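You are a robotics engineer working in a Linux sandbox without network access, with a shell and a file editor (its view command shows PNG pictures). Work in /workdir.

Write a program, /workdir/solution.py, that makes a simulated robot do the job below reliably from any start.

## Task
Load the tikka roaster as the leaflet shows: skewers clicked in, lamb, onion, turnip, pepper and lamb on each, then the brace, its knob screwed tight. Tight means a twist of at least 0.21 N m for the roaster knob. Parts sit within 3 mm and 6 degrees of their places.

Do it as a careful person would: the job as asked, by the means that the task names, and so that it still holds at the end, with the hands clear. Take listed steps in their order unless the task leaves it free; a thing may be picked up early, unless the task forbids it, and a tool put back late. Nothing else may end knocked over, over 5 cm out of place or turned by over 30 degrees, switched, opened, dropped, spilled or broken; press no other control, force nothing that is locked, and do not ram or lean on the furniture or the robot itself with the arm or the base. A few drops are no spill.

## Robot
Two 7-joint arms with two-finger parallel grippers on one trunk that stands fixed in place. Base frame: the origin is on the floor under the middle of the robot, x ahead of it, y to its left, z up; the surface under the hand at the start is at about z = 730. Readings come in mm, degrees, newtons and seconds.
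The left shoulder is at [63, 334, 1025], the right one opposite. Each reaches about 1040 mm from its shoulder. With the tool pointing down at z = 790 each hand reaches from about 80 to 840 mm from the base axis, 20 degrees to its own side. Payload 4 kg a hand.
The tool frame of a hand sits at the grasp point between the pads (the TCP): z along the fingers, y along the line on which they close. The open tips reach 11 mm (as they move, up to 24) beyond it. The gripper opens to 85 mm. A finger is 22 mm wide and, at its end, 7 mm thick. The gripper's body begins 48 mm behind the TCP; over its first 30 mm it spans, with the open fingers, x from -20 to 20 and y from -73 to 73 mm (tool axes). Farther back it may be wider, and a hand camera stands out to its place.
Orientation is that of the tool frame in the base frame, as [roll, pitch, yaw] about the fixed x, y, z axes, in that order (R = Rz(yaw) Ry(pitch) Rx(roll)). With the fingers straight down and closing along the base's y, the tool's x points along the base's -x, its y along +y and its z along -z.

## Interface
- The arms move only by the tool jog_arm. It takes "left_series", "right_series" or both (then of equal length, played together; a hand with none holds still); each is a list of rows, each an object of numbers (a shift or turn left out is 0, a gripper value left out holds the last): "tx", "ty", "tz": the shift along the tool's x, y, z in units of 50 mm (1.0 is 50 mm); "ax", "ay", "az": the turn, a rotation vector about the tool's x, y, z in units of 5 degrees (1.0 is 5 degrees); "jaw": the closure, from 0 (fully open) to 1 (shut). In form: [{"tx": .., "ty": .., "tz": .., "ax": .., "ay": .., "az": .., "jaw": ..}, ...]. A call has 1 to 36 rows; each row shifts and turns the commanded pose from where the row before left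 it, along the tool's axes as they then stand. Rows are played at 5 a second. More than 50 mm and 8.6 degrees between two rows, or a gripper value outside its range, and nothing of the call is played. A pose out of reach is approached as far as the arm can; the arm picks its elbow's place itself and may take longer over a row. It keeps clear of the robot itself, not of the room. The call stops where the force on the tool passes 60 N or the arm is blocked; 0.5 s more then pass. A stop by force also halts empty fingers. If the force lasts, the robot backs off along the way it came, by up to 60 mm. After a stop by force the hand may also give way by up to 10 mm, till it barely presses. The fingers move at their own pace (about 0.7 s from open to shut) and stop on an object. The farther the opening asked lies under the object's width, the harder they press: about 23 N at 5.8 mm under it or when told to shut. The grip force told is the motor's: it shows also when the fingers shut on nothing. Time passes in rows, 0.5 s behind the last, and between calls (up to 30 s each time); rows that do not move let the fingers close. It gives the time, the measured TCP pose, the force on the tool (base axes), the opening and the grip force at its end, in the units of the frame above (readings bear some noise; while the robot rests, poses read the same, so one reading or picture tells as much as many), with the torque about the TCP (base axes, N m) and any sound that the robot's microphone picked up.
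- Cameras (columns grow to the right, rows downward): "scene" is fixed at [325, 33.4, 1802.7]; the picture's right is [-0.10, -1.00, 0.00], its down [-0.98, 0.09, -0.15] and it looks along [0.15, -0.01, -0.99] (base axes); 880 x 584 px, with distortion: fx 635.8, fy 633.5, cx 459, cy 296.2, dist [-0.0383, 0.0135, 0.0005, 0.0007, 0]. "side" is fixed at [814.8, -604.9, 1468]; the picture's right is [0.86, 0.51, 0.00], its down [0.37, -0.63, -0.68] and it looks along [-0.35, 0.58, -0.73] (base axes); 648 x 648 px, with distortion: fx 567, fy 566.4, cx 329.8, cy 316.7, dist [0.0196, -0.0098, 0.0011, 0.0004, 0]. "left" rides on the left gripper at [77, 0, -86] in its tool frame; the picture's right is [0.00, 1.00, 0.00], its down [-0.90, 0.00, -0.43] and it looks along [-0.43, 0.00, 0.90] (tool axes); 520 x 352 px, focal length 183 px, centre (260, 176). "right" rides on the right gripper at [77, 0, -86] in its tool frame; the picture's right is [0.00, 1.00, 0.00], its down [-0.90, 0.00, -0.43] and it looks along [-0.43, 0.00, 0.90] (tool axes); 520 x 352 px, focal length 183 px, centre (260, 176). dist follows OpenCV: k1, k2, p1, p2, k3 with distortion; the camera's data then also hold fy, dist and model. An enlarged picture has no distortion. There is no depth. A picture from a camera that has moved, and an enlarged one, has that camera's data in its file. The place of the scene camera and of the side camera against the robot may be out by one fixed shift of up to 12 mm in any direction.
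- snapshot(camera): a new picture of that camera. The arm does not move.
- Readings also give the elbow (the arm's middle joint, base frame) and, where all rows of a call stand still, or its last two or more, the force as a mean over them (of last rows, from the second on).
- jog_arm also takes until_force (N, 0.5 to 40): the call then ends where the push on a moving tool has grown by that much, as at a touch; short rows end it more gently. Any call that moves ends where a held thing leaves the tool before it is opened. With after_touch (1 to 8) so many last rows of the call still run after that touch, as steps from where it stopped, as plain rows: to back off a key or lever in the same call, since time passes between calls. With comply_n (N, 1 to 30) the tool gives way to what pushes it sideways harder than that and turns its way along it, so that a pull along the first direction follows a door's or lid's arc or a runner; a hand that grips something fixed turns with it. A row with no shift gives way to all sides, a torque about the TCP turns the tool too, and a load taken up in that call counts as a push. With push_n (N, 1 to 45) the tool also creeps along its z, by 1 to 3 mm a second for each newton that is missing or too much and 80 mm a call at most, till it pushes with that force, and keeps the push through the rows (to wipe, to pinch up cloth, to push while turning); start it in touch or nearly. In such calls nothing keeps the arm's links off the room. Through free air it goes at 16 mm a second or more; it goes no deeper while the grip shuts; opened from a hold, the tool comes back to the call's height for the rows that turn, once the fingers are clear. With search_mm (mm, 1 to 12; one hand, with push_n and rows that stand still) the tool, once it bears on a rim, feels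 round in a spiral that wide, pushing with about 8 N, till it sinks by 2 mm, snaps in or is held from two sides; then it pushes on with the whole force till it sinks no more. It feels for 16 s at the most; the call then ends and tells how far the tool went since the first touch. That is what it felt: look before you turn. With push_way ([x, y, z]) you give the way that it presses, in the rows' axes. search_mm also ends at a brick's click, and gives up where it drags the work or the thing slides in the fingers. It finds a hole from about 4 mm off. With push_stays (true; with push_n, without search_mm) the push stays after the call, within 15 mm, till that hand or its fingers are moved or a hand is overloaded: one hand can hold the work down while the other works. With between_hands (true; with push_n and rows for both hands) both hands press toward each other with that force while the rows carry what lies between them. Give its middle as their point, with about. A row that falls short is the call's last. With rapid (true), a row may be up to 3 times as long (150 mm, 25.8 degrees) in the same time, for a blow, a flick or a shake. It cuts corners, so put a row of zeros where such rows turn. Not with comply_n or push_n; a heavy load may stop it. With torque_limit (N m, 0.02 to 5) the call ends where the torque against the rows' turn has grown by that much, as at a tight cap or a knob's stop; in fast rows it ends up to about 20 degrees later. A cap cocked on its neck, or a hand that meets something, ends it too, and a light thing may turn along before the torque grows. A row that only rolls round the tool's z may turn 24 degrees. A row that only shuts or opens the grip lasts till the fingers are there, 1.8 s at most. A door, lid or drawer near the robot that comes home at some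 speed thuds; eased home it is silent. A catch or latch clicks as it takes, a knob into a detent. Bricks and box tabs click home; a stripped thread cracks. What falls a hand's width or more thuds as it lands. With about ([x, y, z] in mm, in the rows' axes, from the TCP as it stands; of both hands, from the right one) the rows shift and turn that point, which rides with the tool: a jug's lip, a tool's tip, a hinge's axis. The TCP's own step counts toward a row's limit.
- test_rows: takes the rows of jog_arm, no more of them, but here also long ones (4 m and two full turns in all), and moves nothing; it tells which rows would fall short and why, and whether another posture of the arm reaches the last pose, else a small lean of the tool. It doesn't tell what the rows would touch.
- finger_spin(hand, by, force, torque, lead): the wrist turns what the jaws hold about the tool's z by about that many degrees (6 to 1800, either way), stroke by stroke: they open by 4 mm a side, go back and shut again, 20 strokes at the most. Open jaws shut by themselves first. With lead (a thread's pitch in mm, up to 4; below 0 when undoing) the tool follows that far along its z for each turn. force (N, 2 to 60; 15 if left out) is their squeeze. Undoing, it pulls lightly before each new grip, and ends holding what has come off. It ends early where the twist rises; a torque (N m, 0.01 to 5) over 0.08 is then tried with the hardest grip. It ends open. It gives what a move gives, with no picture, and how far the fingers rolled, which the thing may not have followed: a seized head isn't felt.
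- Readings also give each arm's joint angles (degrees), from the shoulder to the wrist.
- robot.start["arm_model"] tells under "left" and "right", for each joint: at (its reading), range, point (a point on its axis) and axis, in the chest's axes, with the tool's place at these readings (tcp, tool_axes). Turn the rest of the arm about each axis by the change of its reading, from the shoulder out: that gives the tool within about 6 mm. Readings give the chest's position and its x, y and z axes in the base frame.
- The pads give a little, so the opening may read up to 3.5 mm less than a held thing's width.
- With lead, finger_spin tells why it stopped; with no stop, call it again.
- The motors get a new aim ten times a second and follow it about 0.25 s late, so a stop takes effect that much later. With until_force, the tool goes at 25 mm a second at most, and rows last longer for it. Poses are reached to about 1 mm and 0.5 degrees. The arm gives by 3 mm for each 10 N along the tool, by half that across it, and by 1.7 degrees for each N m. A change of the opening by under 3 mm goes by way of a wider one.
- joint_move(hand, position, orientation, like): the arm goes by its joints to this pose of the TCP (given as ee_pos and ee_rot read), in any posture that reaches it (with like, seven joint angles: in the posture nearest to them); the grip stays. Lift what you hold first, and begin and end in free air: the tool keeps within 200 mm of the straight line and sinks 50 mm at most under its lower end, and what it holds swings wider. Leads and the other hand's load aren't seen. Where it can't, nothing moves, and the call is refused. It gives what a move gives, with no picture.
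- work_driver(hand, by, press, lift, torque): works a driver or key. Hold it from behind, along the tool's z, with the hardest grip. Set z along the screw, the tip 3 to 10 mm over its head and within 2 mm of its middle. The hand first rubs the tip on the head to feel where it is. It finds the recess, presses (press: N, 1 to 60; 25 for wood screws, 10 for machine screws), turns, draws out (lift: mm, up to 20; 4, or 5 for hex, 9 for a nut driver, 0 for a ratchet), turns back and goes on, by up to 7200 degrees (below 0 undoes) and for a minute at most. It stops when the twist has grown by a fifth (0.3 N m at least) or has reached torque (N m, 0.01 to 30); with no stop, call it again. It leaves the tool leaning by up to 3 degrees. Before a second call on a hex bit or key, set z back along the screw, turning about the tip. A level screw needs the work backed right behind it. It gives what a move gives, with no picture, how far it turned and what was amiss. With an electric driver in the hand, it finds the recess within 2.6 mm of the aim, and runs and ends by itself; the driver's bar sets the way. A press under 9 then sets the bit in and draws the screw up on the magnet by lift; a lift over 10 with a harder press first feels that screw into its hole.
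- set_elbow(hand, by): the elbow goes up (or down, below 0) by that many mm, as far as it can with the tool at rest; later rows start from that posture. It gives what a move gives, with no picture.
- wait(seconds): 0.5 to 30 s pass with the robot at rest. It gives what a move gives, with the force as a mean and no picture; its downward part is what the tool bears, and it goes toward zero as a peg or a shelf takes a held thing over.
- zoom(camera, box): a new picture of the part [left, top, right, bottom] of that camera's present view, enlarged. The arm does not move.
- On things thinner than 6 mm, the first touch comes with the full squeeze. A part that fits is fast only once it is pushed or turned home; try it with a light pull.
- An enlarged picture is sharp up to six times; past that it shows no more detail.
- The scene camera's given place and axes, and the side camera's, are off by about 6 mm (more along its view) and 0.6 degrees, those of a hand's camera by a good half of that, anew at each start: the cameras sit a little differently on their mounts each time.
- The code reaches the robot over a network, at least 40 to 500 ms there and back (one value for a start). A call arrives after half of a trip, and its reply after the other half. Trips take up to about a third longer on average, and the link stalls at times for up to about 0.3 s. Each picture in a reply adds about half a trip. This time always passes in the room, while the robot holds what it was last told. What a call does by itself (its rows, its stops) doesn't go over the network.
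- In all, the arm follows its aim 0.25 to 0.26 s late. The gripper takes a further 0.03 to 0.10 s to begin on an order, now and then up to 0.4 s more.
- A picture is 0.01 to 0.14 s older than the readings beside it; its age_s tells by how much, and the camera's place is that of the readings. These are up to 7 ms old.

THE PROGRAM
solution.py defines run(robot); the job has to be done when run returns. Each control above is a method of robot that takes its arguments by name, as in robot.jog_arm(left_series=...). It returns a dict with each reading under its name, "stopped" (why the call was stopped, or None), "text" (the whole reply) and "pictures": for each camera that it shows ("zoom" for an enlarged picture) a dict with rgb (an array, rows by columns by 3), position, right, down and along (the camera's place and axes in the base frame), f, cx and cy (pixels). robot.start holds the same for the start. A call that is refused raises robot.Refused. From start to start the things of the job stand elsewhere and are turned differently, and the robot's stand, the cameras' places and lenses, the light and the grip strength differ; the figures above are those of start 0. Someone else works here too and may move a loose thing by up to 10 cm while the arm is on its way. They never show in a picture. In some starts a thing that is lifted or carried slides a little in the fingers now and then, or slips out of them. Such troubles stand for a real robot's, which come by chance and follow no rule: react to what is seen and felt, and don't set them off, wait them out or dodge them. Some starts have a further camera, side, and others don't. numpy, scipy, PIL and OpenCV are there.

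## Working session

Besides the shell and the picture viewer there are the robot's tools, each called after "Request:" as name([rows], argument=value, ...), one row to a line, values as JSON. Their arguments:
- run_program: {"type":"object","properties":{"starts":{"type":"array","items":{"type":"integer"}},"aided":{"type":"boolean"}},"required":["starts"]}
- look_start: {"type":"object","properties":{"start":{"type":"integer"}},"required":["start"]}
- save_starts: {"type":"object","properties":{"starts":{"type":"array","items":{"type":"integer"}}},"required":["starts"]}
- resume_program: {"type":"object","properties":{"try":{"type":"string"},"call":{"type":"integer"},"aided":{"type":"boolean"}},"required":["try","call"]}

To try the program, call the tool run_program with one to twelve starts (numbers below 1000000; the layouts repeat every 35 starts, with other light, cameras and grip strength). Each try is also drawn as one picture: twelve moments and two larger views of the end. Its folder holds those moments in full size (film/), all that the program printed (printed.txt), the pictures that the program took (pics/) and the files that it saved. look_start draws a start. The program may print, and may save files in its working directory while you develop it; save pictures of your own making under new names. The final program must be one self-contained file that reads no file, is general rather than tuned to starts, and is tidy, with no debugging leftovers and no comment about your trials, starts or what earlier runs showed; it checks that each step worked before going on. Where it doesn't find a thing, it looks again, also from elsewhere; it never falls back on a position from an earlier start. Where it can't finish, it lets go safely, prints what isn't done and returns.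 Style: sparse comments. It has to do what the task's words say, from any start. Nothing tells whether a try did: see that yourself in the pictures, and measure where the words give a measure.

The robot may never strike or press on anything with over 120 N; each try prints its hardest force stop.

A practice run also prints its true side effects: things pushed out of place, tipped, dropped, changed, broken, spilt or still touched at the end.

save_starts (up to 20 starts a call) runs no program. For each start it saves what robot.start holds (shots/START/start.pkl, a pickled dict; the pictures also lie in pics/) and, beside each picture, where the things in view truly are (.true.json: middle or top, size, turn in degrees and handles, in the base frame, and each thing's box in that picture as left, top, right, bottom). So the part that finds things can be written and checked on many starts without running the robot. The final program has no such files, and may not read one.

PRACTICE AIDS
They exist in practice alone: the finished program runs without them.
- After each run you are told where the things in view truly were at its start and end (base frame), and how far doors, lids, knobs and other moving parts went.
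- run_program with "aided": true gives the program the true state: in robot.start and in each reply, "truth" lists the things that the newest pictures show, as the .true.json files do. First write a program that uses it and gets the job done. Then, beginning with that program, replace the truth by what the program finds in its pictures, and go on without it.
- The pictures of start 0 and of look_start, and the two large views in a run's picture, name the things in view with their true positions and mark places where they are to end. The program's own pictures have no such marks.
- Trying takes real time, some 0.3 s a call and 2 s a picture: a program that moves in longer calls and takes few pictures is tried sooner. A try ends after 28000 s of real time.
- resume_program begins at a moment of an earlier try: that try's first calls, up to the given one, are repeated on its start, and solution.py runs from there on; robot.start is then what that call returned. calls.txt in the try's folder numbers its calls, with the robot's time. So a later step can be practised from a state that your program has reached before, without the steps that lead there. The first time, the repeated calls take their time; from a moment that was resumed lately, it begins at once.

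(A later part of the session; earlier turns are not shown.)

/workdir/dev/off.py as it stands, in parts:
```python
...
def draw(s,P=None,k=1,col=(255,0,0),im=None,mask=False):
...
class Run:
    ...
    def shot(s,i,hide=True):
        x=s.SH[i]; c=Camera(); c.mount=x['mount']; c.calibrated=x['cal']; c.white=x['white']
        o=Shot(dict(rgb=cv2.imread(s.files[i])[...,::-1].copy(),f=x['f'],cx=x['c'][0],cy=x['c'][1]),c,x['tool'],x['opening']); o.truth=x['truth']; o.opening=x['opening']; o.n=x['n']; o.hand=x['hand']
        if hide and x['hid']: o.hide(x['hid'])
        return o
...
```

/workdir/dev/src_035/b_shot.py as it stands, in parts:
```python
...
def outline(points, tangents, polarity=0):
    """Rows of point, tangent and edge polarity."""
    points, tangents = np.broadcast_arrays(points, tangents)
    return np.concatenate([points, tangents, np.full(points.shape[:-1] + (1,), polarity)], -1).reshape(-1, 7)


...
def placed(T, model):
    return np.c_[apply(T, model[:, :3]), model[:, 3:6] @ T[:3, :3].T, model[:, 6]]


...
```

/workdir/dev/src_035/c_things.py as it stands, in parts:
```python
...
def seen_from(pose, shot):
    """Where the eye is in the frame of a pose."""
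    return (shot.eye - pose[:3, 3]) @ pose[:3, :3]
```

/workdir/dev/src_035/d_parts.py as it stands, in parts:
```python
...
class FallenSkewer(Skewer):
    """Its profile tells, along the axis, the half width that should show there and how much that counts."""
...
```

Request:
run_program(starts=[23,11,32,31,3,6,8,12,15,18], aided=true)

```text
start 23: the program ran to its end; ended at 443 s after 230 calls; force stops 0; side effects: none; picture: runs/035_start23/film.png
truly, at the start (base frame, mm): roaster base middle [570.0, 75.0, 815.0], turned -93.0 degrees; pierced lamb piece middle [396.0, 334.0, 743.0], turned -89.0 degrees; pierced lamb piece middle [550.0, 361.0, 752.0], turned -178.0 degrees; pierced lamb piece middle [872.0, 295.0, 743.0], turned -43.0 degrees; pierced onion piece middle [769.0, -260.0, 738.0], turned 73.0 degrees; pierced onion piece middle [658.0, -213.0, 747.0], turned 65.0 degrees; pierced onion piece middle [402.0, 39.0, 738.0], turned 5.0 degrees; pierced turnip piece middle [415.0, 155.0, 740.0], turned 150.0 degrees; pierced turnip piece middle [537.0, -112.0, 749.0], turned 36.0 degrees; pierced turnip piece middle [729.0, 55.0, 740.0], turned -137.0 degrees; pierced pepper piece middle [523.0, -299.0, 737.0], turned -41.0 degrees; pierced pepper piece middle [284.0, -178.0, 737.0], turned -38.0 degrees; pierced pepper piece middle [401.0, -50.0, 737.0], turned 94.0 degrees; pierced lamb piece middle [708.0, -9.0, 743.0], turned 171.0 degrees; pierced lamb piece middle [640.0, 383.0, 747.0], turned -176.0 degrees; pierced lamb piece middle [386.0, 99.0, 743.0], turned -76.0 degrees
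truly, at the end (base frame, mm): roaster base middle [570.0, 75.0, 815.0], turned -93.0 degrees; pierced lamb piece middle [396.0, 334.0, 743.0], turned -89.0 degrees; pierced lamb piece middle [550.0, 361.0, 752.0], turned -178.0 degrees; pierced lamb piece middle [872.0, 295.0, 743.0], turned -43.0 degrees; pierced onion piece middle [769.0, -260.0, 738.0], turned 73.0 degrees; pierced onion piece middle [658.0, -213.0, 747.0], turned 65.0 degrees; pierced onion piece middle [402.0, 39.0, 738.0], turned 5.0 degrees; pierced turnip piece middle [415.0, 155.0, 740.0], turned 150.0 degrees; pierced turnip piece middle [537.0, -112.0, 749.0], turned 36.0 degrees; pierced turnip piece middle [729.0, 55.0, 740.0], turned -137.0 degrees; pierced pepper piece middle [523.0, -299.0, 737.0], turned -41.0 degrees; pierced pepper piece middle [284.0, -178.0, 737.0], turned -38.0 degrees; pierced pepper piece middle [401.0, -50.0, 737.0], turned 94.0 degrees; pierced lamb piece middle [708.0, -9.0, 743.0], turned 171.0 degrees; pierced lamb piece middle [640.0, 383.0, 747.0], turned -176.0 degrees; pierced lamb piece middle [386.0, 99.0, 743.0], turned -76.0 degrees

start 11: the program ran to its end; ended at 1001 s after 505 calls; force stops 0; side effects: none; picture: runs/035_start11/film.png
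truly, at the start (base frame, mm): roaster base middle [617.0, 89.0, 815.0], turned 177.0 degrees; pierced lamb piece middle [478.0, 456.0, 743.0], turned 87.0 degrees; pierced lamb piece middle [364.0, 331.0, 743.0], turned -35.0 degrees; pierced lamb piece middle [356.0, 202.0, 743.0], turned 156.0 degrees; pierced onion piece middle [566.0, -295.0, 738.0], turned 21.0 degrees; pierced onion piece middle [388.0, 50.0, 738.0], turned -144.0 degrees; pierced onion piece middle [608.0, -187.0, 747.0], turned 95.0 degrees; pierced turnip piece middle [650.0, -252.0, 749.0], turned -155.0 degrees; pierced turnip piece middle [471.0, -296.0, 740.0], turned -81.0 degrees; pierced turnip piece middle [597.0, -108.0, 749.0], turned 179.0 degrees; pierced pepper piece middle [402.0, -161.0, 737.0], turned -70.0 degrees; pierced pepper piece middle [497.0, -155.0, 746.0], turned -88.0 degrees; pierced pepper piece middle [358.0, -39.0, 737.0], turned -5.0 degrees; pierced lamb piece middle [471.0, -51.0, 752.0], turned 101.0 degrees; pierced lamb piece middle [486.0, 370.0, 752.0], turned 75.0 degrees; pierced lamb piece middle [538.0, 362.0, 752.0], turned -174.0 degrees
truly, at the end (base frame, mm): roaster base middle [617.0, 89.0, 815.0], turned 177.0 degrees; pierced lamb piece middle [478.0, 456.0, 743.0], turned 87.0 degrees; pierced lamb piece middle [364.0, 331.0, 743.0], turned -35.0 degrees; pierced lamb piece middle [356.0, 202.0, 743.0], turned 156.0 degrees; pierced onion piece middle [564.0, -294.0, 738.0], turned 20.0 degrees; pierced onion piece middle [388.0, 50.0, 738.0], turned -144.0 degrees; pierced onion piece middle [608.0, -184.0, 747.0], turned 95.0 degrees; pierced turnip piece middle [650.0, -245.0, 749.0], turned -157.0 degrees; pierced turnip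 piece middle [471.0, -296.0, 740.0], turned -81.0 degrees; pierced turnip piece middle [597.0, -105.0, 749.0], turned 179.0 degrees; pierced pepper piece middle [402.0, -161.0, 737.0], turned -70.0 degrees; pierced pepper piece middle [497.0, -153.0, 746.0], turned -88.0 degrees; pierced pepper piece middle [358.0, -39.0, 737.0], turned -5.0 degrees; pierced lamb piece middle [470.0, -49.0, 752.0], turned 102.0 degrees; pierced lamb piece middle [486.0, 370.0, 752.0], turned 75.0 degrees; pierced lamb piece middle [538.0, 362.0, 752.0], turned -174.0 degrees

start 32: the program ran to its end; ended at 581 s after 279 calls; force stops 0; side effects: none; picture: runs/035_start32/film.png
truly, at the start (base frame, mm): roaster base middle [414.0, 81.0, 815.0], turned 175.0 degrees; pierced lamb piece middle [713.0, 416.0, 743.0], turned -93.0 degrees; pierced lamb piece middle [636.0, 134.0, 743.0], turned 142.0 degrees; pierced lamb piece middle [383.0, 336.0, 743.0], turned -174.0 degrees; pierced onion piece middle [488.0, -243.0, 747.0], turned -107.0 degrees; pierced onion piece middle [725.0, 10.0, 738.0], turned -173.0 degrees; pierced onion piece middle [418.0, -64.0, 738.0], turned 163.0 degrees; pierced turnip piece middle [500.0, -304.0, 740.0], turned 55.0 degrees; pierced turnip piece middle [554.0, 96.0, 740.0], turned -158.0 degrees; pierced turnip piece middle [614.0, 68.0, 740.0], turned 129.0 degrees; pierced pepper piece middle [377.0, -147.0, 737.0], turned -117.0 degrees; pierced pepper piece middle [497.0, -155.0, 746.0], turned -88.0 degrees; pierced pepper piece middle [729.0, -66.0, 737.0], turned 3.0 degrees; pierced lamb piece middle [580.0, 248.0, 752.0], turned -100.0 degrees; pierced lamb piece middle [506.0, 287.0, 752.0], turned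 79.0 degrees; pierced lamb piece middle [325.0, 387.0, 743.0], turned -82.0 degrees
truly, at the end (base frame, mm): roaster base middle [414.0, 81.0, 815.0], turned 175.0 degrees; pierced lamb piece middle [713.0, 416.0, 743.0], turned -93.0 degrees; pierced lamb piece middle [636.0, 134.0, 743.0], turned 142.0 degrees; pierced lamb piece middle [383.0, 336.0, 743.0], turned -174.0 degrees; pierced onion piece middle [488.0, -243.0, 747.0], turned -107.0 degrees; pierced onion piece middle [725.0, 10.0, 738.0], turned -173.0 degrees; pierced onion piece middle [418.0, -64.0, 738.0], turned 163.0 degrees; pierced turnip piece middle [500.0, -304.0, 740.0], turned 55.0 degrees; pierced turnip piece middle [554.0, 96.0, 740.0], turned -158.0 degrees; pierced turnip piece middle [614.0, 68.0, 740.0], turned 129.0 degrees; pierced pepper piece middle [377.0, -147.0, 737.0], turned -117.0 degrees; pierced pepper piece middle [497.0, -155.0, 746.0], turned -88.0 degrees; pierced pepper piece middle [729.0, -66.0, 737.0], turned 3.0 degrees; pierced lamb piece middle [580.0, 248.0, 752.0], turned -100.0 degrees; pierced lamb piece middle [506.0, 287.0, 752.0], turned 79.0 degrees; pierced lamb piece middle [325.0, 387.0, 743.0], turned -82.0 degrees

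start 31: the program ran to its end; ended at 439 s after 211 calls; force stops 0; side effects: none; picture: runs/035_start31/film.png
truly, at the start (base frame, mm): roaster base middle [571.0, 198.0, 815.0], turned -90.0 degrees; pierced lamb piece middle [794.0, 400.0, 743.0], turned 176.0 degrees; pierced lamb piece middle [302.0, 345.0, 743.0], turned 172.0 degrees; pierced lamb piece middle [380.0, 266.0, 743.0], turned 103.0 degrees; pierced onion piece middle [373.0, -170.0, 738.0], turned -64.0 degrees; pierced onion piece middle [523.0, 9.0, 747.0], turned 20.0 degrees; pierced onion piece middle [559.0, -199.0, 738.0], turned 99.0 degrees; pierced turnip piece middle [409.0, 131.0, 740.0], turned 133.0 degrees; pierced turnip piece middle [646.0, -77.0, 749.0], turned 139.0 degrees; pierced turnip piece middle [731.0, 145.0, 740.0], turned 95.0 degrees; pierced pepper piece middle [497.0, -123.0, 746.0], turned 176.0 degrees; pierced pepper piece middle [306.0, -37.0, 737.0], turned -166.0 degrees; pierced pepper piece middle [723.0, 72.0, 737.0], turned -35.0 degrees; pierced lamb piece middle [402.0, 328.0, 743.0], turned -110.0 degrees; pierced lamb piece middle [799.0, 482.0, 743.0], turned 176.0 degrees; pierced lamb piece middle [664.0, 522.0, 743.0], turned -86.0 degrees
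truly, at the end (base frame, mm): roaster base middle [571.0, 199.0, 815.0], turned -90.0 degrees; pierced lamb piece middle [794.0, 400.0, 743.0], turned 176.0 degrees; pierced lamb piece middle [302.0, 345.0, 743.0], turned 172.0 degrees; pierced lamb piece middle [380.0, 266.0, 743.0], turned 103.0 degrees; pierced onion piece middle [373.0, -170.0, 738.0], turned -64.0 degrees; pierced onion piece middle [523.0, 9.0, 747.0], turned 20.0 degrees; pierced onion piece middle [559.0, -199.0, 738.0], turned 99.0 degrees; pierced turnip piece middle [409.0, 131.0, 740.0], turned 133.0 degrees; pierced turnip piece middle [646.0, -77.0, 749.0], turned 139.0 degrees; pierced turnip piece middle [731.0, 145.0, 740.0], turned 95.0 degrees; pierced pepper piece middle [497.0, -123.0, 746.0], turned 176.0 degrees; pierced pepper piece middle [306.0, -37.0, 737.0], turned -166.0 degrees; pierced pepper piece middle [723.0, 72.0, 737.0], turned -35.0 degrees; pierced lamb piece middle [402.0, 328.0, 743.0], turned -110.0 degrees; pierced lamb piece middle [799.0, 482.0, 743.0], turned 176.0 degrees; pierced lamb piece middle [664.0, 522.0, 743.0], turned -86.0 degrees

start 3: the program ran to its end; ended at 480 s after 231 calls; force stops 0; side effects: none; picture: runs/035_start3/film.png
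truly, at the start (base frame, mm): roaster base middle [557.0, 74.0, 815.0], turned -93.0 degrees; pierced lamb piece middle [580.0, 357.0, 752.0], turned -140.0 degrees; pierced lamb piece middle [675.0, 434.0, 743.0], turned 80.0 degrees; pierced lamb piece middle [340.0, 348.0, 743.0], turned 127.0 degrees; pierced onion piece middle [654.0, -103.0, 747.0], turned -26.0 degrees; pierced onion piece middle [643.0, -172.0, 747.0], turned 153.0 degrees; pierced onion piece middle [536.0, -267.0, 744.0], turned 177.0 degrees; pierced turnip piece middle [364.0, -202.0, 740.0], turned -57.0 degrees; pierced turnip piece middle [343.0, -87.0, 740.0], turned 81.0 degrees; pierced turnip piece middle [700.0, 129.0, 740.0], turned -78.0 degrees; pierced pepper piece middle [349.0, 80.0, 737.0], turned 176.0 degrees; pierced pepper piece middle [505.0, -154.0, 746.0], turned -88.0 degrees; pierced pepper piece middle [413.0, -14.0, 737.0], turned -10.0 degrees; pierced lamb piece middle [407.0, 243.0, 743.0], turned 64.0 degrees; pierced lamb piece middle [646.0, 310.0, 743.0], turned -169.0 degrees; pierced lamb piece middle [402.0, 182.0, 743.0], turned 170.0 degrees
truly, at the end (base frame, mm): roaster base middle [557.0, 74.0, 815.0], turned -93.0 degrees; pierced lamb piece middle [580.0, 357.0, 752.0], turned -140.0 degrees; pierced lamb piece middle [675.0, 434.0, 743.0], turned 80.0 degrees; pierced lamb piece middle [340.0, 348.0, 743.0], turned 127.0 degrees; pierced onion piece middle [654.0, -103.0, 747.0], turned -26.0 degrees; pierced onion piece middle [642.0, -172.0, 747.0], turned 153.0 degrees; pierced onion piece middle [536.0, -267.0, 744.0], turned 177.0 degrees; pierced turnip piece middle [364.0, -202.0, 740.0], turned -57.0 degrees; pierced turnip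 piece middle [343.0, -87.0, 740.0], turned 81.0 degrees; pierced turnip piece middle [700.0, 129.0, 740.0], turned -78.0 degrees; pierced pepper piece middle [349.0, 80.0, 737.0], turned 176.0 degrees; pierced pepper piece middle [504.0, -154.0, 746.0], turned -88.0 degrees; pierced pepper piece middle [413.0, -14.0, 737.0], turned -10.0 degrees; pierced lamb piece middle [407.0, 243.0, 743.0], turned 64.0 degrees; pierced lamb piece middle [646.0, 310.0, 743.0], turned -169.0 degrees; pierced lamb piece middle [402.0, 182.0, 743.0], turned 170.0 degrees

start 6: the program ran to its end; ended at 518 s after 225 calls; force stops 0; side effects: none; picture: runs/035_start6/film.png
truly, at the start (base frame, mm): roaster base middle [563.0, 77.0, 815.0], turned -88.0 degrees; pierced lamb piece middle [404.0, 297.0, 743.0], turned -122.0 degrees; pierced lamb piece middle [647.0, 331.0, 743.0], turned 120.0 degrees; pierced lamb piece middle [503.0, 257.0, 752.0], turned -53.0 degrees; pierced onion piece middle [410.0, 5.0, 738.0], turned -14.0 degrees; pierced onion piece middle [334.0, -50.0, 738.0], turned 24.0 degrees; pierced onion piece middle [807.0, -265.0, 738.0], turned 46.0 degrees; pierced turnip piece middle [581.0, -235.0, 749.0], turned -162.0 degrees; pierced turnip piece middle [566.0, -151.0, 749.0], turned 117.0 degrees; pierced turnip piece middle [639.0, 269.0, 745.0], turned -59.0 degrees; pierced pepper piece middle [502.0, -213.0, 746.0], turned 174.0 degrees; pierced pepper piece middle [368.0, -185.0, 737.0], turned -59.0 degrees; pierced pepper piece middle [405.0, 180.0, 737.0], turned 46.0 degrees; pierced lamb piece middle [496.0, 426.0, 752.0], turned -176.0 degrees; pierced lamb piece middle [566.0, 270.0, 752.0], turned -166.0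 degrees; pierced lamb piece middle [658.0, 420.0, 743.0], turned -131.0 degrees
truly, at the end (base frame, mm): roaster base middle [561.0, 75.0, 815.0], turned -89.0 degrees; pierced lamb piece middle [404.0, 297.0, 743.0], turned -122.0 degrees; pierced lamb piece middle [647.0, 331.0, 743.0], turned 120.0 degrees; pierced lamb piece middle [503.0, 257.0, 752.0], turned -53.0 degrees; pierced onion piece middle [410.0, 5.0, 738.0], turned -14.0 degrees; pierced onion piece middle [334.0, -50.0, 738.0], turned 24.0 degrees; pierced onion piece middle [807.0, -265.0, 738.0], turned 46.0 degrees; pierced turnip piece middle [581.0, -235.0, 749.0], turned -162.0 degrees; pierced turnip piece middle [566.0, -151.0, 749.0], turned 117.0 degrees; pierced turnip piece middle [639.0, 269.0, 745.0], turned -59.0 degrees; pierced pepper piece middle [502.0, -213.0, 746.0], turned 174.0 degrees; pierced pepper piece middle [368.0, -185.0, 737.0], turned -59.0 degrees; pierced pepper piece middle [405.0, 180.0, 737.0], turned 46.0 degrees; pierced lamb piece middle [496.0, 426.0, 752.0], turned -176.0 degrees; pierced lamb piece middle [566.0, 270.0, 752.0], turned -166.0 degrees; pierced lamb piece middle [658.0, 420.0, 743.0], turned -131.0 degrees

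start 8: the program ran to its end; ended at 741 s after 364 calls; force stops 0; side effects: none; picture: runs/035_start8/film.png
truly, at the start (base frame, mm): roaster base middle [570.0, 88.0, 815.0], turned -89.0 degrees; pierced lamb piece middle [653.0, 244.0, 743.0], turned 61.0 degrees; pierced lamb piece middle [494.0, 430.0, 752.0], turned -58.0 degrees; pierced lamb piece middle [496.0, 307.0, 752.0], turned 154.0 degrees; pierced onion piece middle [845.0, -267.0, 738.0], turned -19.0 degrees; pierced onion piece middle [626.0, -222.0, 747.0], turned -106.0 degrees; pierced onion piece middle [508.0, -106.0, 747.0], turned 174.0 degrees; pierced turnip piece middle [748.0, -273.0, 740.0], turned 85.0 degrees; pierced turnip piece middle [707.0, 44.0, 740.0], turned 20.0 degrees; pierced turnip piece middle [528.0, -263.0, 749.0], turned -86.0 degrees; pierced pepper piece middle [410.0, -67.0, 737.0], turned 99.0 degrees; pierced pepper piece middle [429.0, 9.0, 737.0], turned -50.0 degrees; pierced pepper piece middle [416.0, -145.0, 737.0], turned 170.0 degrees; pierced lamb piece middle [409.0, 175.0, 743.0], turned -117.0 degrees; pierced lamb piece middle [707.0, 433.0, 743.0], turned 165.0 degrees; pierced lamb piece middle [333.0, 185.0, 743.0], turned 160.0 degrees
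truly, at the end (base frame, mm): roaster base middle [570.0, 88.0, 815.0], turned -89.0 degrees; pierced lamb piece middle [653.0, 244.0, 743.0], turned 61.0 degrees; pierced lamb piece middle [494.0, 430.0, 752.0], turned -58.0 degrees; pierced lamb piece middle [496.0, 307.0, 752.0], turned 154.0 degrees; pierced onion piece middle [845.0, -267.0, 738.0], turned -19.0 degrees; pierced onion piece middle [626.0, -222.0, 747.0], turned -106.0 degrees; pierced onion piece middle [508.0, -107.0, 747.0], turned 174.0 degrees; pierced turnip piece middle [748.0, -273.0, 740.0], turned 85.0 degrees; pierced turnip piece middle [707.0, 44.0, 740.0], turned 20.0 degrees; pierced turnip piece middle [528.0, -263.0, 749.0], turned -86.0 degrees; pierced pepper piece middle [402.0, -65.0, 737.0], turned 82.0 degrees; pierced pepper piece middle [429.0, 9.0, 737.0], turned -50.0 degrees; pierced pepper piece middle [413.0, -145.0, 737.0], turned 172.0 degrees; pierced lamb piece middle [409.0, 175.0, 743.0], turned -117.0 degrees; pierced lamb piece middle [707.0, 433.0, 743.0], turned 165.0 degrees; pierced lamb piece middle [333.0, 185.0, 743.0], turned 160.0 degrees

start 12: the program ran to its end; ended at 456 s after 216 calls; force stops 0; side effects: none; picture: runs/035_start12/film.png
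truly, at the start (base frame, mm): roaster base middle [585.0, 92.0, 815.0], turned -94.0 degrees; pierced lamb piece middle [438.0, 250.0, 747.0], turned -108.0 degrees; pierced lamb piece middle [541.0, 432.0, 743.0], turned -42.0 degrees; pierced lamb piece middle [698.0, 452.0, 743.0], turned 118.0 degrees; pierced onion piece middle [536.0, -305.0, 738.0], turned 179.0 degrees; pierced onion piece middle [782.0, -257.0, 738.0], turned -148.0 degrees; pierced onion piece middle [727.0, 65.0, 738.0], turned 138.0 degrees; pierced turnip piece middle [552.0, -120.0, 749.0], turned -16.0 degrees; pierced turnip piece middle [403.0, -288.0, 740.0], turned -122.0 degrees; pierced turnip piece middle [492.0, -236.0, 749.0], turned 104.0 degrees; pierced pepper piece middle [387.0, -195.0, 737.0], turned -169.0 degrees; pierced pepper piece middle [362.0, 41.0, 737.0], turned -2.0 degrees; pierced pepper piece middle [442.0, 28.0, 737.0], turned -135.0 degrees; pierced lamb piece middle [411.0, 144.0, 743.0], turned -21.0 degrees; pierced lamb piece middle [348.0, 355.0, 743.0], turned 114.0 degrees; pierced lamb piece middle [649.0, 393.0, 743.0], turned -89.0 degrees
truly, at the end (base frame, mm): roaster base middle [585.0, 92.0, 815.0], turned -94.0 degrees; pierced lamb piece middle [438.0, 250.0, 747.0], turned -108.0 degrees; pierced lamb piece middle [541.0, 432.0, 743.0], turned -42.0 degrees; pierced lamb piece middle [698.0, 452.0, 743.0], turned 118.0 degrees; pierced onion piece middle [536.0, -305.0, 738.0], turned 179.0 degrees; pierced onion piece middle [782.0, -257.0, 738.0], turned -148.0 degrees; pierced onion piece middle [727.0, 65.0, 738.0], turned 138.0 degrees; pierced turnip piece middle [552.0, -120.0, 749.0], turned -16.0 degrees; pierced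 turnip piece middle [403.0, -288.0, 740.0], turned -122.0 degrees; pierced turnip piece middle [492.0, -236.0, 749.0], turned 104.0 degrees; pierced pepper piece middle [387.0, -195.0, 737.0], turned -169.0 degrees; pierced pepper piece middle [362.0, 41.0, 737.0], turned -2.0 degrees; pierced pepper piece middle [442.0, 28.0, 737.0], turned -135.0 degrees; pierced lamb piece middle [411.0, 144.0, 743.0], turned -21.0 degrees; pierced lamb piece middle [348.0, 355.0, 743.0], turned 114.0 degrees; pierced lamb piece middle [649.0, 393.0, 743.0], turned -89.0 degrees

start 15: the program ran to its end; ended at 751 s after 369 calls; force stops 0; side effects: none; picture: runs/035_start15/film.png
truly, at the start (base frame, mm): roaster base middle [570.0, 80.0, 815.0], turned -90.0 degrees; pierced lamb piece middle [384.0, -16.0, 743.0], turned -130.0 degrees; pierced lamb piece middle [610.0, 351.0, 752.0], turned 101.0 degrees; pierced lamb piece middle [411.0, 177.0, 743.0], turned 1.0 degrees; pierced onion piece middle [711.0, -275.0, 738.0], turned 69.0 degrees; pierced onion piece middle [533.0, -84.0, 747.0], turned -68.0 degrees; pierced onion piece middle [639.0, 216.0, 747.0], turned -144.0 degrees; pierced turnip piece middle [574.0, -252.0, 749.0], turned -119.0 degrees; pierced turnip piece middle [776.0, -266.0, 740.0], turned 0.0 degrees; pierced turnip piece middle [437.0, -79.0, 745.0], turned 98.0 degrees; pierced pepper piece middle [278.0, -31.0, 737.0], turned -33.0 degrees; pierced pepper piece middle [361.0, -287.0, 737.0], turned 114.0 degrees; pierced pepper piece middle [392.0, 65.0, 737.0], turned 108.0 degrees; pierced lamb piece middle [592.0, 450.0, 743.0], turned -142.0 degrees; pierced lamb piece middle [723.0, 13.0, 743.0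], turned -78.0 degrees; pierced lamb piece middle [413.0, 380.0, 743.0], turned 31.0 degrees
truly, at the end (base frame, mm): roaster base middle [570.0, 80.0, 815.0], turned -90.0 degrees; pierced lamb piece middle [384.0, -16.0, 743.0], turned -130.0 degrees; pierced lamb piece middle [610.0, 351.0, 752.0], turned 101.0 degrees; pierced lamb piece middle [411.0, 177.0, 743.0], turned 1.0 degrees; pierced onion piece middle [711.0, -275.0, 738.0], turned 69.0 degrees; pierced onion piece middle [533.0, -84.0, 747.0], turned -68.0 degrees; pierced onion piece middle [639.0, 216.0, 747.0], turned -144.0 degrees; pierced turnip piece middle [574.0, -252.0, 749.0], turned -119.0 degrees; pierced turnip piece middle [776.0, -266.0, 740.0], turned 0.0 degrees; pierced turnip piece middle [437.0, -79.0, 745.0], turned 98.0 degrees; pierced pepper piece middle [278.0, -31.0, 737.0], turned -33.0 degrees; pierced pepper piece middle [361.0, -287.0, 737.0], turned 114.0 degrees; pierced pepper piece middle [392.0, 65.0, 737.0], turned 108.0 degrees; pierced lamb piece middle [592.0, 450.0, 743.0], turned -142.0 degrees; pierced lamb piece middle [723.0, 13.0, 743.0], turned -78.0 degrees; pierced lamb piece middle [413.0, 380.0, 743.0], turned 31.0 degrees

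start 18: the program ran to its end; ended at 469 s after 207 calls; force stops 0; side effects: none; picture: runs/035_start18/film.png
truly, at the start (base frame, mm): roaster base middle [584.0, 81.0, 815.0], turned 90.0 degrees; pierced lamb piece middle [735.0, 188.0, 743.0], turned -139.0 degrees; pierced lamb piece middle [382.0, 341.0, 743.0], turned 133.0 degrees; pierced lamb piece middle [707.0, 403.0, 743.0], turned 66.0 degrees; pierced onion piece middle [513.0, -244.0, 747.0], turned -145.0 degrees; pierced onion piece middle [338.0, 13.0, 738.0], turned 127.0 degrees; pierced onion piece middle [737.0, -49.0, 738.0], turned 164.0 degrees; pierced turnip piece middle [639.0, -128.0, 749.0], turned -144.0 degrees; pierced turnip piece middle [584.0, -247.0, 749.0], turned -104.0 degrees; pierced turnip piece middle [371.0, 79.0, 740.0], turned 149.0 degrees; pierced pepper piece middle [421.0, -10.0, 737.0], turned 24.0 degrees; pierced pepper piece middle [368.0, -145.0, 737.0], turned -92.0 degrees; pierced pepper piece middle [741.0, 85.0, 737.0], turned -118.0 degrees; pierced lamb piece middle [550.0, 363.0, 752.0], turned -9.0 degrees; pierced lamb piece middle [395.0, 196.0, 743.0], turned -164.0 degrees; pierced lamb piece middle [636.0, 325.0, 752.0], turned -68.0 degrees
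truly, at the end (base frame, mm): roaster base middle [584.0, 81.0, 815.0], turned 90.0 degrees; pierced lamb piece middle [735.0, 188.0, 743.0], turned -139.0 degrees; pierced lamb piece middle [382.0, 341.0, 743.0], turned 133.0 degrees; pierced lamb piece middle [707.0, 403.0, 743.0], turned 66.0 degrees; pierced onion piece middle [513.0, -244.0, 747.0], turned -145.0 degrees; pierced onion piece middle [338.0, 13.0, 738.0], turned 127.0 degrees; pierced onion piece middle [737.0, -49.0, 738.0], turned 164.0 degrees; pierced turnip piece middle [639.0, -128.0, 749.0], turned -144.0 degrees; pierced turnip piece middle [584.0, -247.0, 749.0], turned -104.0 degrees; pierced turnip piece middle [371.0, 79.0, 740.0], turned 149.0 degrees; pierced pepper piece middle [421.0, -10.0, 737.0], turned 24.0 degrees; pierced pepper piece middle [368.0, -145.0, 737.0], turned -92.0 degrees; pierced pepper piece middle [741.0, 85.0, 737.0], turned -118.0 degrees; pierced lamb piece middle [550.0, 363.0, 752.0], turned -9.0 degrees; pierced lamb piece middle [395.0, 196.0, 743.0], turned -164.0 degrees; pierced lamb piece middle [636.0, 325.0, 752.0], turned -68.0 degrees
```

```bash
cd /workdir; cp dev/solution_032_clean.py solution.py; for d in runs/035_*; do echo "$d $(grep -c REFUSED $d/log.txt) refused, $(grep -c blocked $d/log.txt) blocked, $(grep -c ELBOW $d/log.txt) elbow; $(grep 'enter skewer True' $d/log.txt | sed -E 's/.*True ([lr]) .* (t-?[0-9]+) .*/\1\2/' | tr '\n' ' ') putdowns $(grep -c PUTDOWN $d/log.txt) missed $(grep -c 'fingers missed' $d/log.txt) T $(tail -1 $d/log.txt | cut -c1-7) $(grep 'Stopped' $d/log.txt | cut -c16-)"; done
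```

```text
runs/035_start11 1 refused, 0 blocked, 0 elbow; rt20 rt68  putdowns 0 missed 4 T 1001.1   Stopped: ONLY done.
runs/035_start12 0 refused, 0 blocked, 0 elbow; rt66 rt20 rt78  putdowns 0 missed 0 T  455.9   Stopped: ONLY done.
runs/035_start15 1 refused, 0 blocked, 0 elbow; lt56 rt20 rt20  putdowns 1 missed 0 T  751.1   Stopped: ONLY done.
runs/035_start18 0 refused, 0 blocked, 0 elbow; rt20 rt20 rt12  putdowns 0 missed 0 T  469.1   Stopped: ONLY done.
runs/035_start23 0 refused, 0 blocked, 0 elbow; rt24 rt20 rt72  putdowns 0 missed 0 T  443.4   Stopped: ONLY done.
runs/035_start3 1 refused, 0 blocked, 0 elbow; rt87 rt20 rt65  putdowns 0 missed 0 T  479.6   Stopped: ONLY done.
runs/035_start31 0 refused, 0 blocked, 0 elbow; rt60 lt20 lt12  putdowns 0 missed 0 T  438.7   Stopped: ONLY done.
runs/035_start32 0 refused, 0 blocked, 0 elbow; rt20 rt12 lt31  putdowns 0 missed 0 T  580.9   Stopped: ONLY done.
runs/035_start6 0 refused, 0 blocked, 0 elbow; rt72 rt21  putdowns 0 missed 0 T  517.7   Stopped: ONLY done.
runs/035_start8 0 refused, 0 blocked, 0 elbow; rt20 rt56 rt77  putdowns 0 missed 1 T  741.0   Stopped: ONLY done.
```

```bash
cd /workdir; for s in 11 8; do echo == $s; grep -v "swing\|route\|roaster q\|watching\|glide\|SURVEY\|locate knob\|calibrate" runs/035_start$s/log.txt | awk '/FORCED/{f=1} f' | awk '/picking/{p=$0; next} /at grip off/{print p} {print}' | cut -c1-130 | head -$([ $s = 11 ] && echo 75 || echo 48); done
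```

```text
== 11
 108.1   62 FORCED DROP skewer [ 686.3 -282.4  965. ]
 109.4   63    jog_arm heard: thud | None [ 679.1 -285.4 1072.1] F [-0.3  0.   0.1]
 109.4   63 >>> Trying again: the skewer left the fingers.
 110.6   64 LOOK skewer [ 686.5 -282.3  965.8]
 134.2   77   found FallenSkewer[ 593 -269  738]0.7 Skewer[ 729 -192  762]0.0 Skewer[ 723 -142  762]0.0 pic 24 20s
 134.2   77 CHOOSE Skewer [ 728.5 -192.   761.7] doubt 0.00 lean 0 left 20
 143.3   82   locate skewer True [ 729.3 -192.9  761.8] d [ 0.8 -0.9  0.1] lean 0 [0.89, 0.91, 0.0]  pic 30
 147.2   85   locate skewer True [ 729.4 -192.7  761.8] d [0.  0.2 0. ] lean 0 [0.77, 0.93, 0.0]  pic 31
 147.2   85   picking skewer cost 1.01 r [ 727.  -195.   867.3] h45 t20 open 20 held [-33.5  -0.  100.1] skew 0  0.7s
 153.1   88   at grip off [0.5 0.3 0. ]
 154.5   89   grasp skewer w 4.9 F 34.0 force [-1.1  0.2  0.6]
 165.5   93 FORCED DROP skewer [619.8 143.9 935.5]
 166.7   94 >>> Trying again: the skewer left the fingers.
 167.9   95 LOOK skewer [619.7 144.  935.5]
 193.2  109   found Skewer[620 144 765]0.7 FallenSkewer[ 593 -269  738]0.7 Skewer[ 723 -142  762]0.0 pic 32 32s
 193.2  109 CHOOSE Skewer [ 723.3 -142.3  761.7] doubt 0.00 lean 0 left 20
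 211.4  118   locate skewer True [ 723.8 -143.3  761.8] d [ 0.5 -1.   0.1] lean 3 [0.86, 0.91, 0.0]  pic 38
 215.4  121   locate skewer True [ 723.8 -143.2  761.9] d [-0.1  0.   0.1] lean 3 [0.84, 0.96, 0.0]  pic 39
 215.4  121   picking skewer cost 1.72 r [ 716.8 -145.3  867.2] h46 t22 open 20 held [-33.5  -0.  100.1] skew -0  1.0s
 222.5  125   at grip off [0.3 0.1 0.1]
 223.9  126   grasp skewer w 4.6 F 33.5 force [ 0.2 -0.1  0.7]
 248.8  136    jog_arm heard: snap | stopped in row 24 (right hand): touch [566.4  61.6 868.1] F [ 0.4 -0.1  0.7]
 248.8  136   enter skewer True r [566.7  61.5 868.2] h72 t20 want 0 got -0.1 side [0.5 0.2] [-0.3  0.1] F [ 0.4 -0.1  0.7] sq 34
 253.7  140   confirm skewer True [0.73, 0.93] pic 42
 253.7  140 CHOOSE Skewer [620.3 144.4 765.5] doubt 0.70 lean 0 left 19
 265.6  148   locate skewer True [620.4 144.5 765.5] d [0.1 0.1 0. ] lean 0 [0.92, 0.9, 0.7]  pic 45
 269.4  151   locate skewer True [620.4 144.3 765.5] d [ 0.1 -0.2 -0. ] lean 0 [0.89, 0.91, 0.7]  pic 46
 269.4  151   picking skewer cost 0.41 l [619.5 145.7 871.3] h-60 t12 open 20 held [-20.4   0.  103.9] skew 0  1.3s
 275.7  154   at grip off [-0.8 -0.4  1. ]
 277.1  155    jog_arm heard: snap | None [619.  145.8 872.3] F [-0.1  1.4 -0.3]
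 277.1  155   grasp skewer w 4.7 F 33.6 force [-0.1  1.4 -0.3]
 279.3  156    jog_arm | stopped in row 8 (left hand): touch [619.1 145.8 872.3] F [0.7 1.8 1.2]
 281.0  157    jog_arm | stopped in row 5 (left hand): touch [619.  145.8 872.3] F [-0.1 -0.1 -0.4]
 282.2  158 >>> Trying again: this skewer stood in a socket and only had to be clicked in.
 284.7  159 CHOOSE FallenSkewer [ 648.  -276.6  739.3] doubt 0.73 lean 92 left 18
 301.2  167   locate skewer True [ 648.2 -276.4  738.8] d [ 0.2  0.2 -0.5] lean 92 [0.83]  pic 49
 312.4  170   locate skewer True [ 648.  -276.2  738.7] d [-0.1  0.3 -0.1] lean 92 [0.84]  pic 50
 327.1  174    jog_arm | stopped in row 5 (right hand): touch [ 599.7 -274.9  762.5] F [-0.3  0.  -0.2]
 312.4  170   picking skewer cost 7.66 r [ 600.2 -274.4  759.4] h171 t-14 open 20 held [-41.1   0.   32.1] skew 0  5.2s
 328.1  175   at grip off [-0.5 -0.7  3.2]
 330.8  177   grasp skewer w 20.0 F 0.1 force [ 0.1 -0.5  2. ]
 330.8  177 >>> Trying again: the fingers missed the skewer.
 362.6  201 stock ske[ 648 -276]0.8 ske[ 660 -235]0.9 lam[542 366]0.1 lam[476 454]0.1 lam[360 334]0.2 lam[482 374]0.2 lam[356 200]
 398.7  224 stock ske[ 648 -276]0.8 ske[ 660 -235]0.9 lam[478 454]0.1 lam[486 372]0.2 lam[472 -54]0.2 lam[356 200]0.2 lam[364 332]
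 398.7  224 CHOOSE FallenSkewer [ 659.9 -234.9  747.8] doubt 0.89 lean 92 left 18
 430.1  232   locate skewer True [ 659.7 -234.3  740.3] d [-0.3  0.6 -7.4] lean 92 [1.0]  pic 77
 444.0  235   locate skewer False [ 666.3 -237.2  738.8] d [ 6.7 -3.  -1.5] lean 92 [1.21]  pic 78
 444.0  235 >>> Trying again: the skewer isn't where it was seen.
 449.9  236 LOOK skewer [ 665.4 -179.6  738.7]
 474.6  249   found FallenSkewer[ 496 -263  735]0.7 FallenSkewer[ 594 -270  736]1.1 pic 79 24s
 474.6  249 CHOOSE FallenSkewer [ 550.6 -269.5  738.6] doubt 0.68 lean 94 left 18
 489.5  255   locate skewer True [ 545.4 -268.2  740. ] d [-5.2  1.3  1.3] lean 86 [0.66]  pic 85
 503.4  258   locate skewer True [ 546.5 -267.5  741.3] d [1.  0.6 1.4] lean 71 [1.05]  pic 86
 503.4  258   picking skewer cost 1.08 r [ 504.4 -263.3  765.2] h174 t-6 open 20 held [-39.5  -0.   28.3] skew 0  6.6s
 518.9  262   at grip off [-0.7 -0.6  0.2]
 521.3  264   grasp skewer w 18.6 F 0.0 force [-0.1  0.8  0.4]
 521.3  264 >>> Trying again: the fingers missed the skewer.
 572.9  310 stock ske[ 649 -274]0.9 ske[ 546 -268]1.0 lam[486 370]0.1 lam[478 454]0.1 lam[366 330]0.2 lam[538 364]0.3 lam[356 200]
 607.8  334 stock ske[ 649 -274]0.9 ske[ 546 -268]1.0 lam[476 456]0.1 lam[542 366]0.1 lam[366 330]0.1 lam[482 376]0.2 lam[472 -54]
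 607.8  334 CHOOSE FallenSkewer [ 648.8 -274.   739.1] doubt 1.14 lean 93 left 18
 634.9  342   locate skewer True [ 648.2 -276.1  739.3] d [-0.6 -2.1  0.2] lean 94 [0.87]  pic 125
 649.9  345   locate skewer True [ 648.  -276.1  739.4] d [-0.2  0.   0.1] lean 93 [0.82]  pic 126
 663.3  347    jog_arm | stopped in row 7 (right hand): touch [ 601.5 -268.9  765.2] F [ 0.5 -0.4  0.5]
 649.9  345   picking skewer cost 10.96 r [ 600.8 -270.9  757.1] h174 t-15 open 20 held [-41.    0.   29.7] skew 0  4.6s
 664.3  348   at grip off [0.8 2.  8.1]
 667.0  350   grasp skewer w 21.1 F 0.0 force [ 0.6 -0.3  0.2]
 667.0  350 >>> Trying again: the fingers missed the skewer.
 695.2  373 stock ske[ 648 -276]0.8 ske[ 546 -268]1.0 lam[478 454]0.1 lam[472 -52]0.2 lam[356 200]0.2 lam[486 370]0.3 lam[364 332]
 729.1  396 stock ske[ 648 -276]0.8 ske[ 546 -268]1.0 lam[484 370]0.1 lam[540 366]0.1 lam[476 456]0.2 lam[470 -50]0.3 lam[366 330]
 729.1  396 CHOOSE FallenSkewer [ 546.5 -267.5  741.3] doubt 1.30 lean 71 left 18
 764.2  404   locate skewer True [ 553.7 -265.8  742.5] d [7.3 1.8 1.1] lean 65 [0.79]  pic 153
 782.6  407   locate skewer True [ 552.1 -264.2  744.1] d [-1.6  1.6  1.6] lean 60 [0.92]  pic 154
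 782.6  407   picking skewer cost 4.07 r [ 515.3 -250.4  774.3] h176 t-3 open 20 held [-36.4  -0.   33.8] skew 0  11.8s
 805.3  411   at grip off [-0.5 -0.6  0.2]
 808.0  413   grasp skewer w 20.0 F 0.1 force [-0.6 -0.3  0.8]
== 8
 110.7   65 FORCED DROP skewer [471.8 -68.8 965. ]
 111.9   66    jog_arm heard: thud | None [ 470.6  -69.7 1070.9] F [ 1.1 -0.8 -0.9]
 111.9   66 >>> Trying again: the skewer left the fingers.
 113.1   67 LOOK skewer [471.8 -68.6 965. ]
 140.8   82   found FallenSkewer[ 420 -146  750]0.6 Skewer[ 738 -150  762]0.0 Skewer[ 735 -200  762]0.0 pic 24 32s
 140.8   82 CHOOSE Skewer [ 738.  -150.   761.7] doubt 0.00 lean 0 left 20
 154.1   88   locate skewer True [ 738.3 -151.3  761.7] d [ 0.3 -1.3 -0. ] lean 0 [0.9, 0.83, 0.0]  pic 30
 157.9   91   locate skewer True [ 738.2 -151.2  761.7] d [-0.1  0.   0. ] lean 0 [0.91, 0.94, 0.0]  pic 31
 157.9   91   picking skewer cost 0.82 r [ 735.4 -150.4  867.3] h-15 t20 open 20 held [-33.5   0.  100.1] skew -0  1.4s
 163.8   94   at grip off [-0.1  0.  -0.2]
 165.0   95   grasp skewer w 4.8 F 20.0 force [-0.9  0.6 -0.1]
 168.6   96 FORCED DROP skewer [ 683.9 -136.1  966.3]
 169.8   97    jog_arm heard: thud | None [ 680.5 -135.5 1071.5] F [ 0.1 -0.7  0.9]
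 169.8   97 >>> Trying again: the skewer left the fingers.
 171.2   98 LOOK skewer [ 683.8 -136.1  966.1]
 190.7  110   found FallenSkewer[ 746 -107  769]0.9 Skewer[ 738 -200  762]0.0 FallenSkewer[ 420 -146  750]0.6 pic 32 21s
 214.7  131 stock ske[ 735 -200]0.0 ske[426 -92]0.6 ske[ 699 -127]0.9 lam[706 432]0.1 lam[492 310]0.1 lam[494 438]0.1 lam[654 246]
 214.7  131 CHOOSE Skewer [ 735.4 -199.9  761.7] doubt 0.00 lean 0 left 20
 240.9  139   locate skewer True [ 735.9 -200.8  761.7] d [ 0.5 -0.9  0. ] lean 4 [0.89, 0.91, 0.0]  pic 50
 244.7  142   locate skewer True [ 735.9 -200.8  761.7] d [-0.   0.1  0. ] lean 3 [0.9, 0.96, 0.0]  pic 51
 244.7  142   picking skewer cost 0.71 r [ 728.2 -202.5  867. ] h46 t22 open 20 held [-33.5   0.  100.1] skew -0  0.9s
 251.7  146   at grip off [-0.5  0.6  0.4]
 253.1  147   grasp skewer w 4.8 F 20.5 force [ 0.1 -0.4 -0.4]
 279.7  157    jog_arm heard: snap | stopped in row 24 (right hand): touch [594.7 135.5 868.4] F [-0.8  0.   1.1]
 279.7  157   enter skewer True r [595.  135.4 868.6] h46 t20 want 0 got -0.2 side [-0.2  0.1] [-0.3  0.1] F [-0.8  0.   1.1] sq 2
 286.5  161   confirm skewer True [0.79, 0.79] pic 54
 286.5  161 CHOOSE FallenSkewer [425.8 -91.8 742.3] doubt 0.58 lean 82 left 19
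 297.4  167   locate skewer True [425.7 -93.4 743.1] d [-0.  -1.6  0.8] lean 82 [0.5]  pic 57
 310.1  170   locate skewer True [425.5 -92.7 742.4] d [-0.2  0.6 -0.6] lean 82 [0.52]  pic 58
 310.1  170   picking skewer cost 1.70 r [ 415.4 -188.   766.4] h-96 t-27 open 20 held [-74.8   0.   64.4] skew 0  9.8s
 327.0  174   at grip off [ 0.1 -0.2 -0.2]
 328.4  175   grasp skewer w 4.9 F 19.8 force [-0.7  0.1  0.4]
 353.4  184   follow skewer 2 SLID d [-1.1  0.   1.3] turn [-0.   0.5  0. ] []  pic 60
 376.5  194    jog_arm heard: snap | stopped in row 21 (right hand): touch [513.9  76.9 863.5] F [-0.3  0.2  0.4]
 376.5  194   enter skewer True r [513.7  76.7 862.6] h91 t56 want 0 got 0.9 side [-0.1 -0.1] [0.2 0.2] F [-0.3  0.2  0.4] sq 20
 381.9  198   confirm skewer True [0.78, 0.9] pic 63
 407.6  220 stock ske[ 689 -125]0.8 ske[ 699 -127]0.9 lam[706 432]0.1 lam[654 244]0.1 lam[494 434]0.2 lam[496 308]0.2 lam[408 172]
 407.6  220 CHOOSE FallenSkewer [ 688.7 -125.   767.4] doubt 0.77 lean 10 left 18
 440.8  228   locate skewer False [ 678.  -123.2  765.3] d [-10.7   1.9  -2.1] lean 10 [0.29, 1.18]  pic 78
 440.8  228 >>> Trying again: the skewer isn't where it was seen.
 440.8  228 LOOK skewer [ 683.1 -116.7  821.5]
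 467.9  240   found FallenSkewer[ 676 -190  739]0.8 FallenSkewer[ 746 -107  769]0.9 pic 79 25s
 492.3  260 stock ske[ 683 -135]0.8 ske[ 699 -127]0.9 lam[706 434]0.1 lam[492 436]0.1 lam[652 244]0.2 lam[334 184]0.3 lam[408 174]
 492.3  260 CHOOSE FallenSkewer [ 682.8 -135.   741.5] doubt 0.82 lean 92 left 18
 518.7  268   locate skewer True [ 675.9 -142.1  739.7] d [-6.9 -7.  -1.8] lean 90 [0.84]  pic 97
 532.7  272   locate skewer True [ 676.4 -141.9  739. ] d [ 0.5  0.1 -0.7] lean 90 [1.07]  pic 98
 548.6  275    jog_arm | stopped in row 5 (right hand): touch [ 677.7 -193.4  762.9] F [-0.4 -0.4  1.4]
 532.7  272   picking skewer cost 6.44 r [ 676.9 -193.6  759.8] h-98 t-25 open 20 held [-37.8   0.   40.9] skew 0  6.7s
```

```bash
cd /workdir/dev; export OMP_NUM_THREADS=1 OPENBLAS_NUM_THREADS=1; grep -n "def montage" -A12 util.py; cat > s45.py <<'E'
from off import *
ims=[]
for name,pics in (('035_11',(49,50,86)),('035_8',(78,97,98))):
    r=Run(name)
    for i in pics:
        e=[e for e in r.EV if e['name']=='locate' and e['shots'][-1]==i][-1]; s=r.shot(i,False); p=FallenSkewer(e['after'])
        im=draw(s,placed(p.pose,p.outline(seen_from(p.pose,s))),k=520/s.rgb.shape[1]); ims.append(im)
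h=min(i.shape[0] for i in ims); im=np.vstack([np.hstack([i[:h] for i in ims[:3]]),np.hstack([i[:h] for i in ims[3:]])]); cv2.imwrite('/workdir/v/a.png',im[...,::-1])
E
python s45.py; cd ..; for s in 11 8; do echo == $s; grep -v "swing\|route\|roaster q\|watching\|glide\|SURVEY\|locate knob\|calibrate" runs/035_start$s/log.txt | awk '/picking/{p=$0; next} /at grip off/{print p} {print}' | cut -c1-130 | tail -18; done
```

```text
22:def montage(ims,n,path,labels=None):
23-    h=max(i.shape[0] for i in ims); w=max(i.shape[1] for i in ims)
24-    M=np.zeros((h*((len(ims)+n-1)//n),w*n,3),np.uint8)
25-    for k,i in enumerate(ims):
26-        i=np.ascontiguousarray(i).copy()
27-        if i.ndim==2: i=np.dstack([i]*3)
28-        if labels is not None: cv2.putText(i,str(labels[k]),(3,14),0,0.5,(255,255,0),1)
29-        M[k//n*h:k//n*h+i.shape[0],k%n*w:k%n*w+i.shape[1]]=i
30-    Image.fromarray(M).save(path,quality=90)
31-import glob,sys
32-sys.path.insert(0,'/workdir/src')
33-def data(d):
34-    S,L=pickle.load(open(d+'/data.pkl','rb'))
== 11
 808.0  413 >>> Trying again: the fingers missed the skewer.
 834.9  436 stock ske[ 648 -276]0.8 ske[ 552 -264]0.9 lam[486 370]0.1 lam[478 454]0.1 lam[366 330]0.2 lam[538 366]0.3 lam[356 200]
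 871.4  460 stock ske[ 648 -276]0.8 ske[ 552 -264]0.9 lam[476 456]0.1 lam[542 368]0.1 lam[366 330]0.1 lam[486 378]0.1 lam[356 202]
 871.4  460 CHOOSE FallenSkewer [ 648.  -276.1  743.5] doubt 1.32 lean 93 left 18
 903.3  468   locate skewer True [ 647.7 -275.4  741.2] d [-0.2  0.7 -2.3] lean 91 [0.73]  pic 181
 918.8  471   locate skewer True [ 647.7 -275.4  741. ] d [-0.1  0.  -0.2] lean 89 [0.7]  pic 182
 932.4  475    jog_arm | stopped in row 7 (right hand): touch [ 611.4 -279.5  760.3] F [0.2 0.2 0.8]
 918.8  471   picking skewer cost 10.39 r [ 611.1 -279.9  761.3] h167 t-24 open 20 held [-24.2  -0.   34.4] skew 0  4.1s
 933.4  476   at grip off [ 0.4  0.4 -1. ]
 934.8  477   grasp skewer w 4.7 F 33.4 force [0.5 0.4 0.4]
 938.2  478 REFUSED joint_move it found no way there; nothing moved {'position': array([ 609.,  -55., 1001.]), 'like': array([ -1.
 965.1  488   follow skewer 2 SLID d [-0.5  0.   3.5] turn [-0.  3.  0.] []  pic 184
 987.6  498    jog_arm heard: snap | stopped in row 24 (right hand): touch [662.8  33.9 799. ] F [ 0.  -0.7  0.6]
 987.6  498   enter skewer True r [662.4  33.8 799.3] h87 t68 want 0 got -0.3 side [ 0.  -0.6] [0.4 0.1] F [ 0.  -0.7  0.6] sq 33
 992.7  502   confirm skewer True [0.67, 0.84] pic 187
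 992.7  502 >>> Stopped: ONLY done.
1001.1  504 >>> Not done: lamb, lamb, lamb, onion, onion, onion, turnip, turnip, turnip, pepper, pepper, pepper, lamb, lamb, lamb,
1001.1  504 END real 987
== 8
 549.6  276   at grip off [1.  0.2 3.1]
 552.3  278   grasp skewer w 19.9 F 0.0 force [ 0.1 -0.9 -0.1]
 552.3  278 >>> Trying again: the fingers missed the skewer.
 575.6  301 stock ske[ 699 -127]0.9 ske[ 676 -142]1.1 lam[500 308]0.1 lam[706 432]0.1 lam[494 436]0.1 lam[654 244]0.1 lam[408 172]
 609.9  325 stock ske[ 684 -136]0.8 ske[ 699 -127]0.9 lam[492 310]0.1 lam[494 436]0.1 lam[706 432]0.1 lam[410 174]0.2 lam[654 246]
 609.9  325 CHOOSE FallenSkewer [ 699.4 -127.1  746.3] doubt 0.86 lean 66 left 18
 645.3  333   locate skewer True [ 699.8 -126.1  745.8] d [ 0.4  1.  -0.5] lean 67 [0.84]  pic 125
 660.6  336   locate skewer True [ 699.8 -126.2  745.3] d [-0.  -0.1 -0.4] lean 67 [1.04]  pic 126
 660.6  336   picking skewer cost 1.91 r [757.6 -96.3 781.1] h27 t11 open 20 held [-70.8   0.   22.6] skew 0  11.2s
 680.7  339   at grip off [-0.  -0.1 -0.6]
 681.9  340   grasp skewer w 5.0 F 19.6 force [0.4 0.  0.2]
 707.6  351   follow skewer 2 SLID d [-1.4  0.   0.8] turn [-0. -1. -0.] []  pic 128
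 727.6  358    jog_arm heard: snap | stopped in row 25 (right hand): touch [600.4  34.5 837.7] F [-0.5 -2.9  0.4]
 727.6  358   enter skewer True r [600.   34.9 837.9] h105 t77 want 0 got -0.2 side [-0.1 -0. ] [ 0.4 -0.4] F [-0.5 -2.9  0.4] sq 
 732.4  362   confirm skewer True [0.7, 0.97] pic 131
 732.4  362 >>> Stopped: ONLY done.
 741.0  364 >>> Not done: lamb, lamb, lamb, onion, onion, onion, turnip, turnip, turnip, pepper, pepper, pepper, lamb, lamb, lamb,
 741.0  364 END real 775
```

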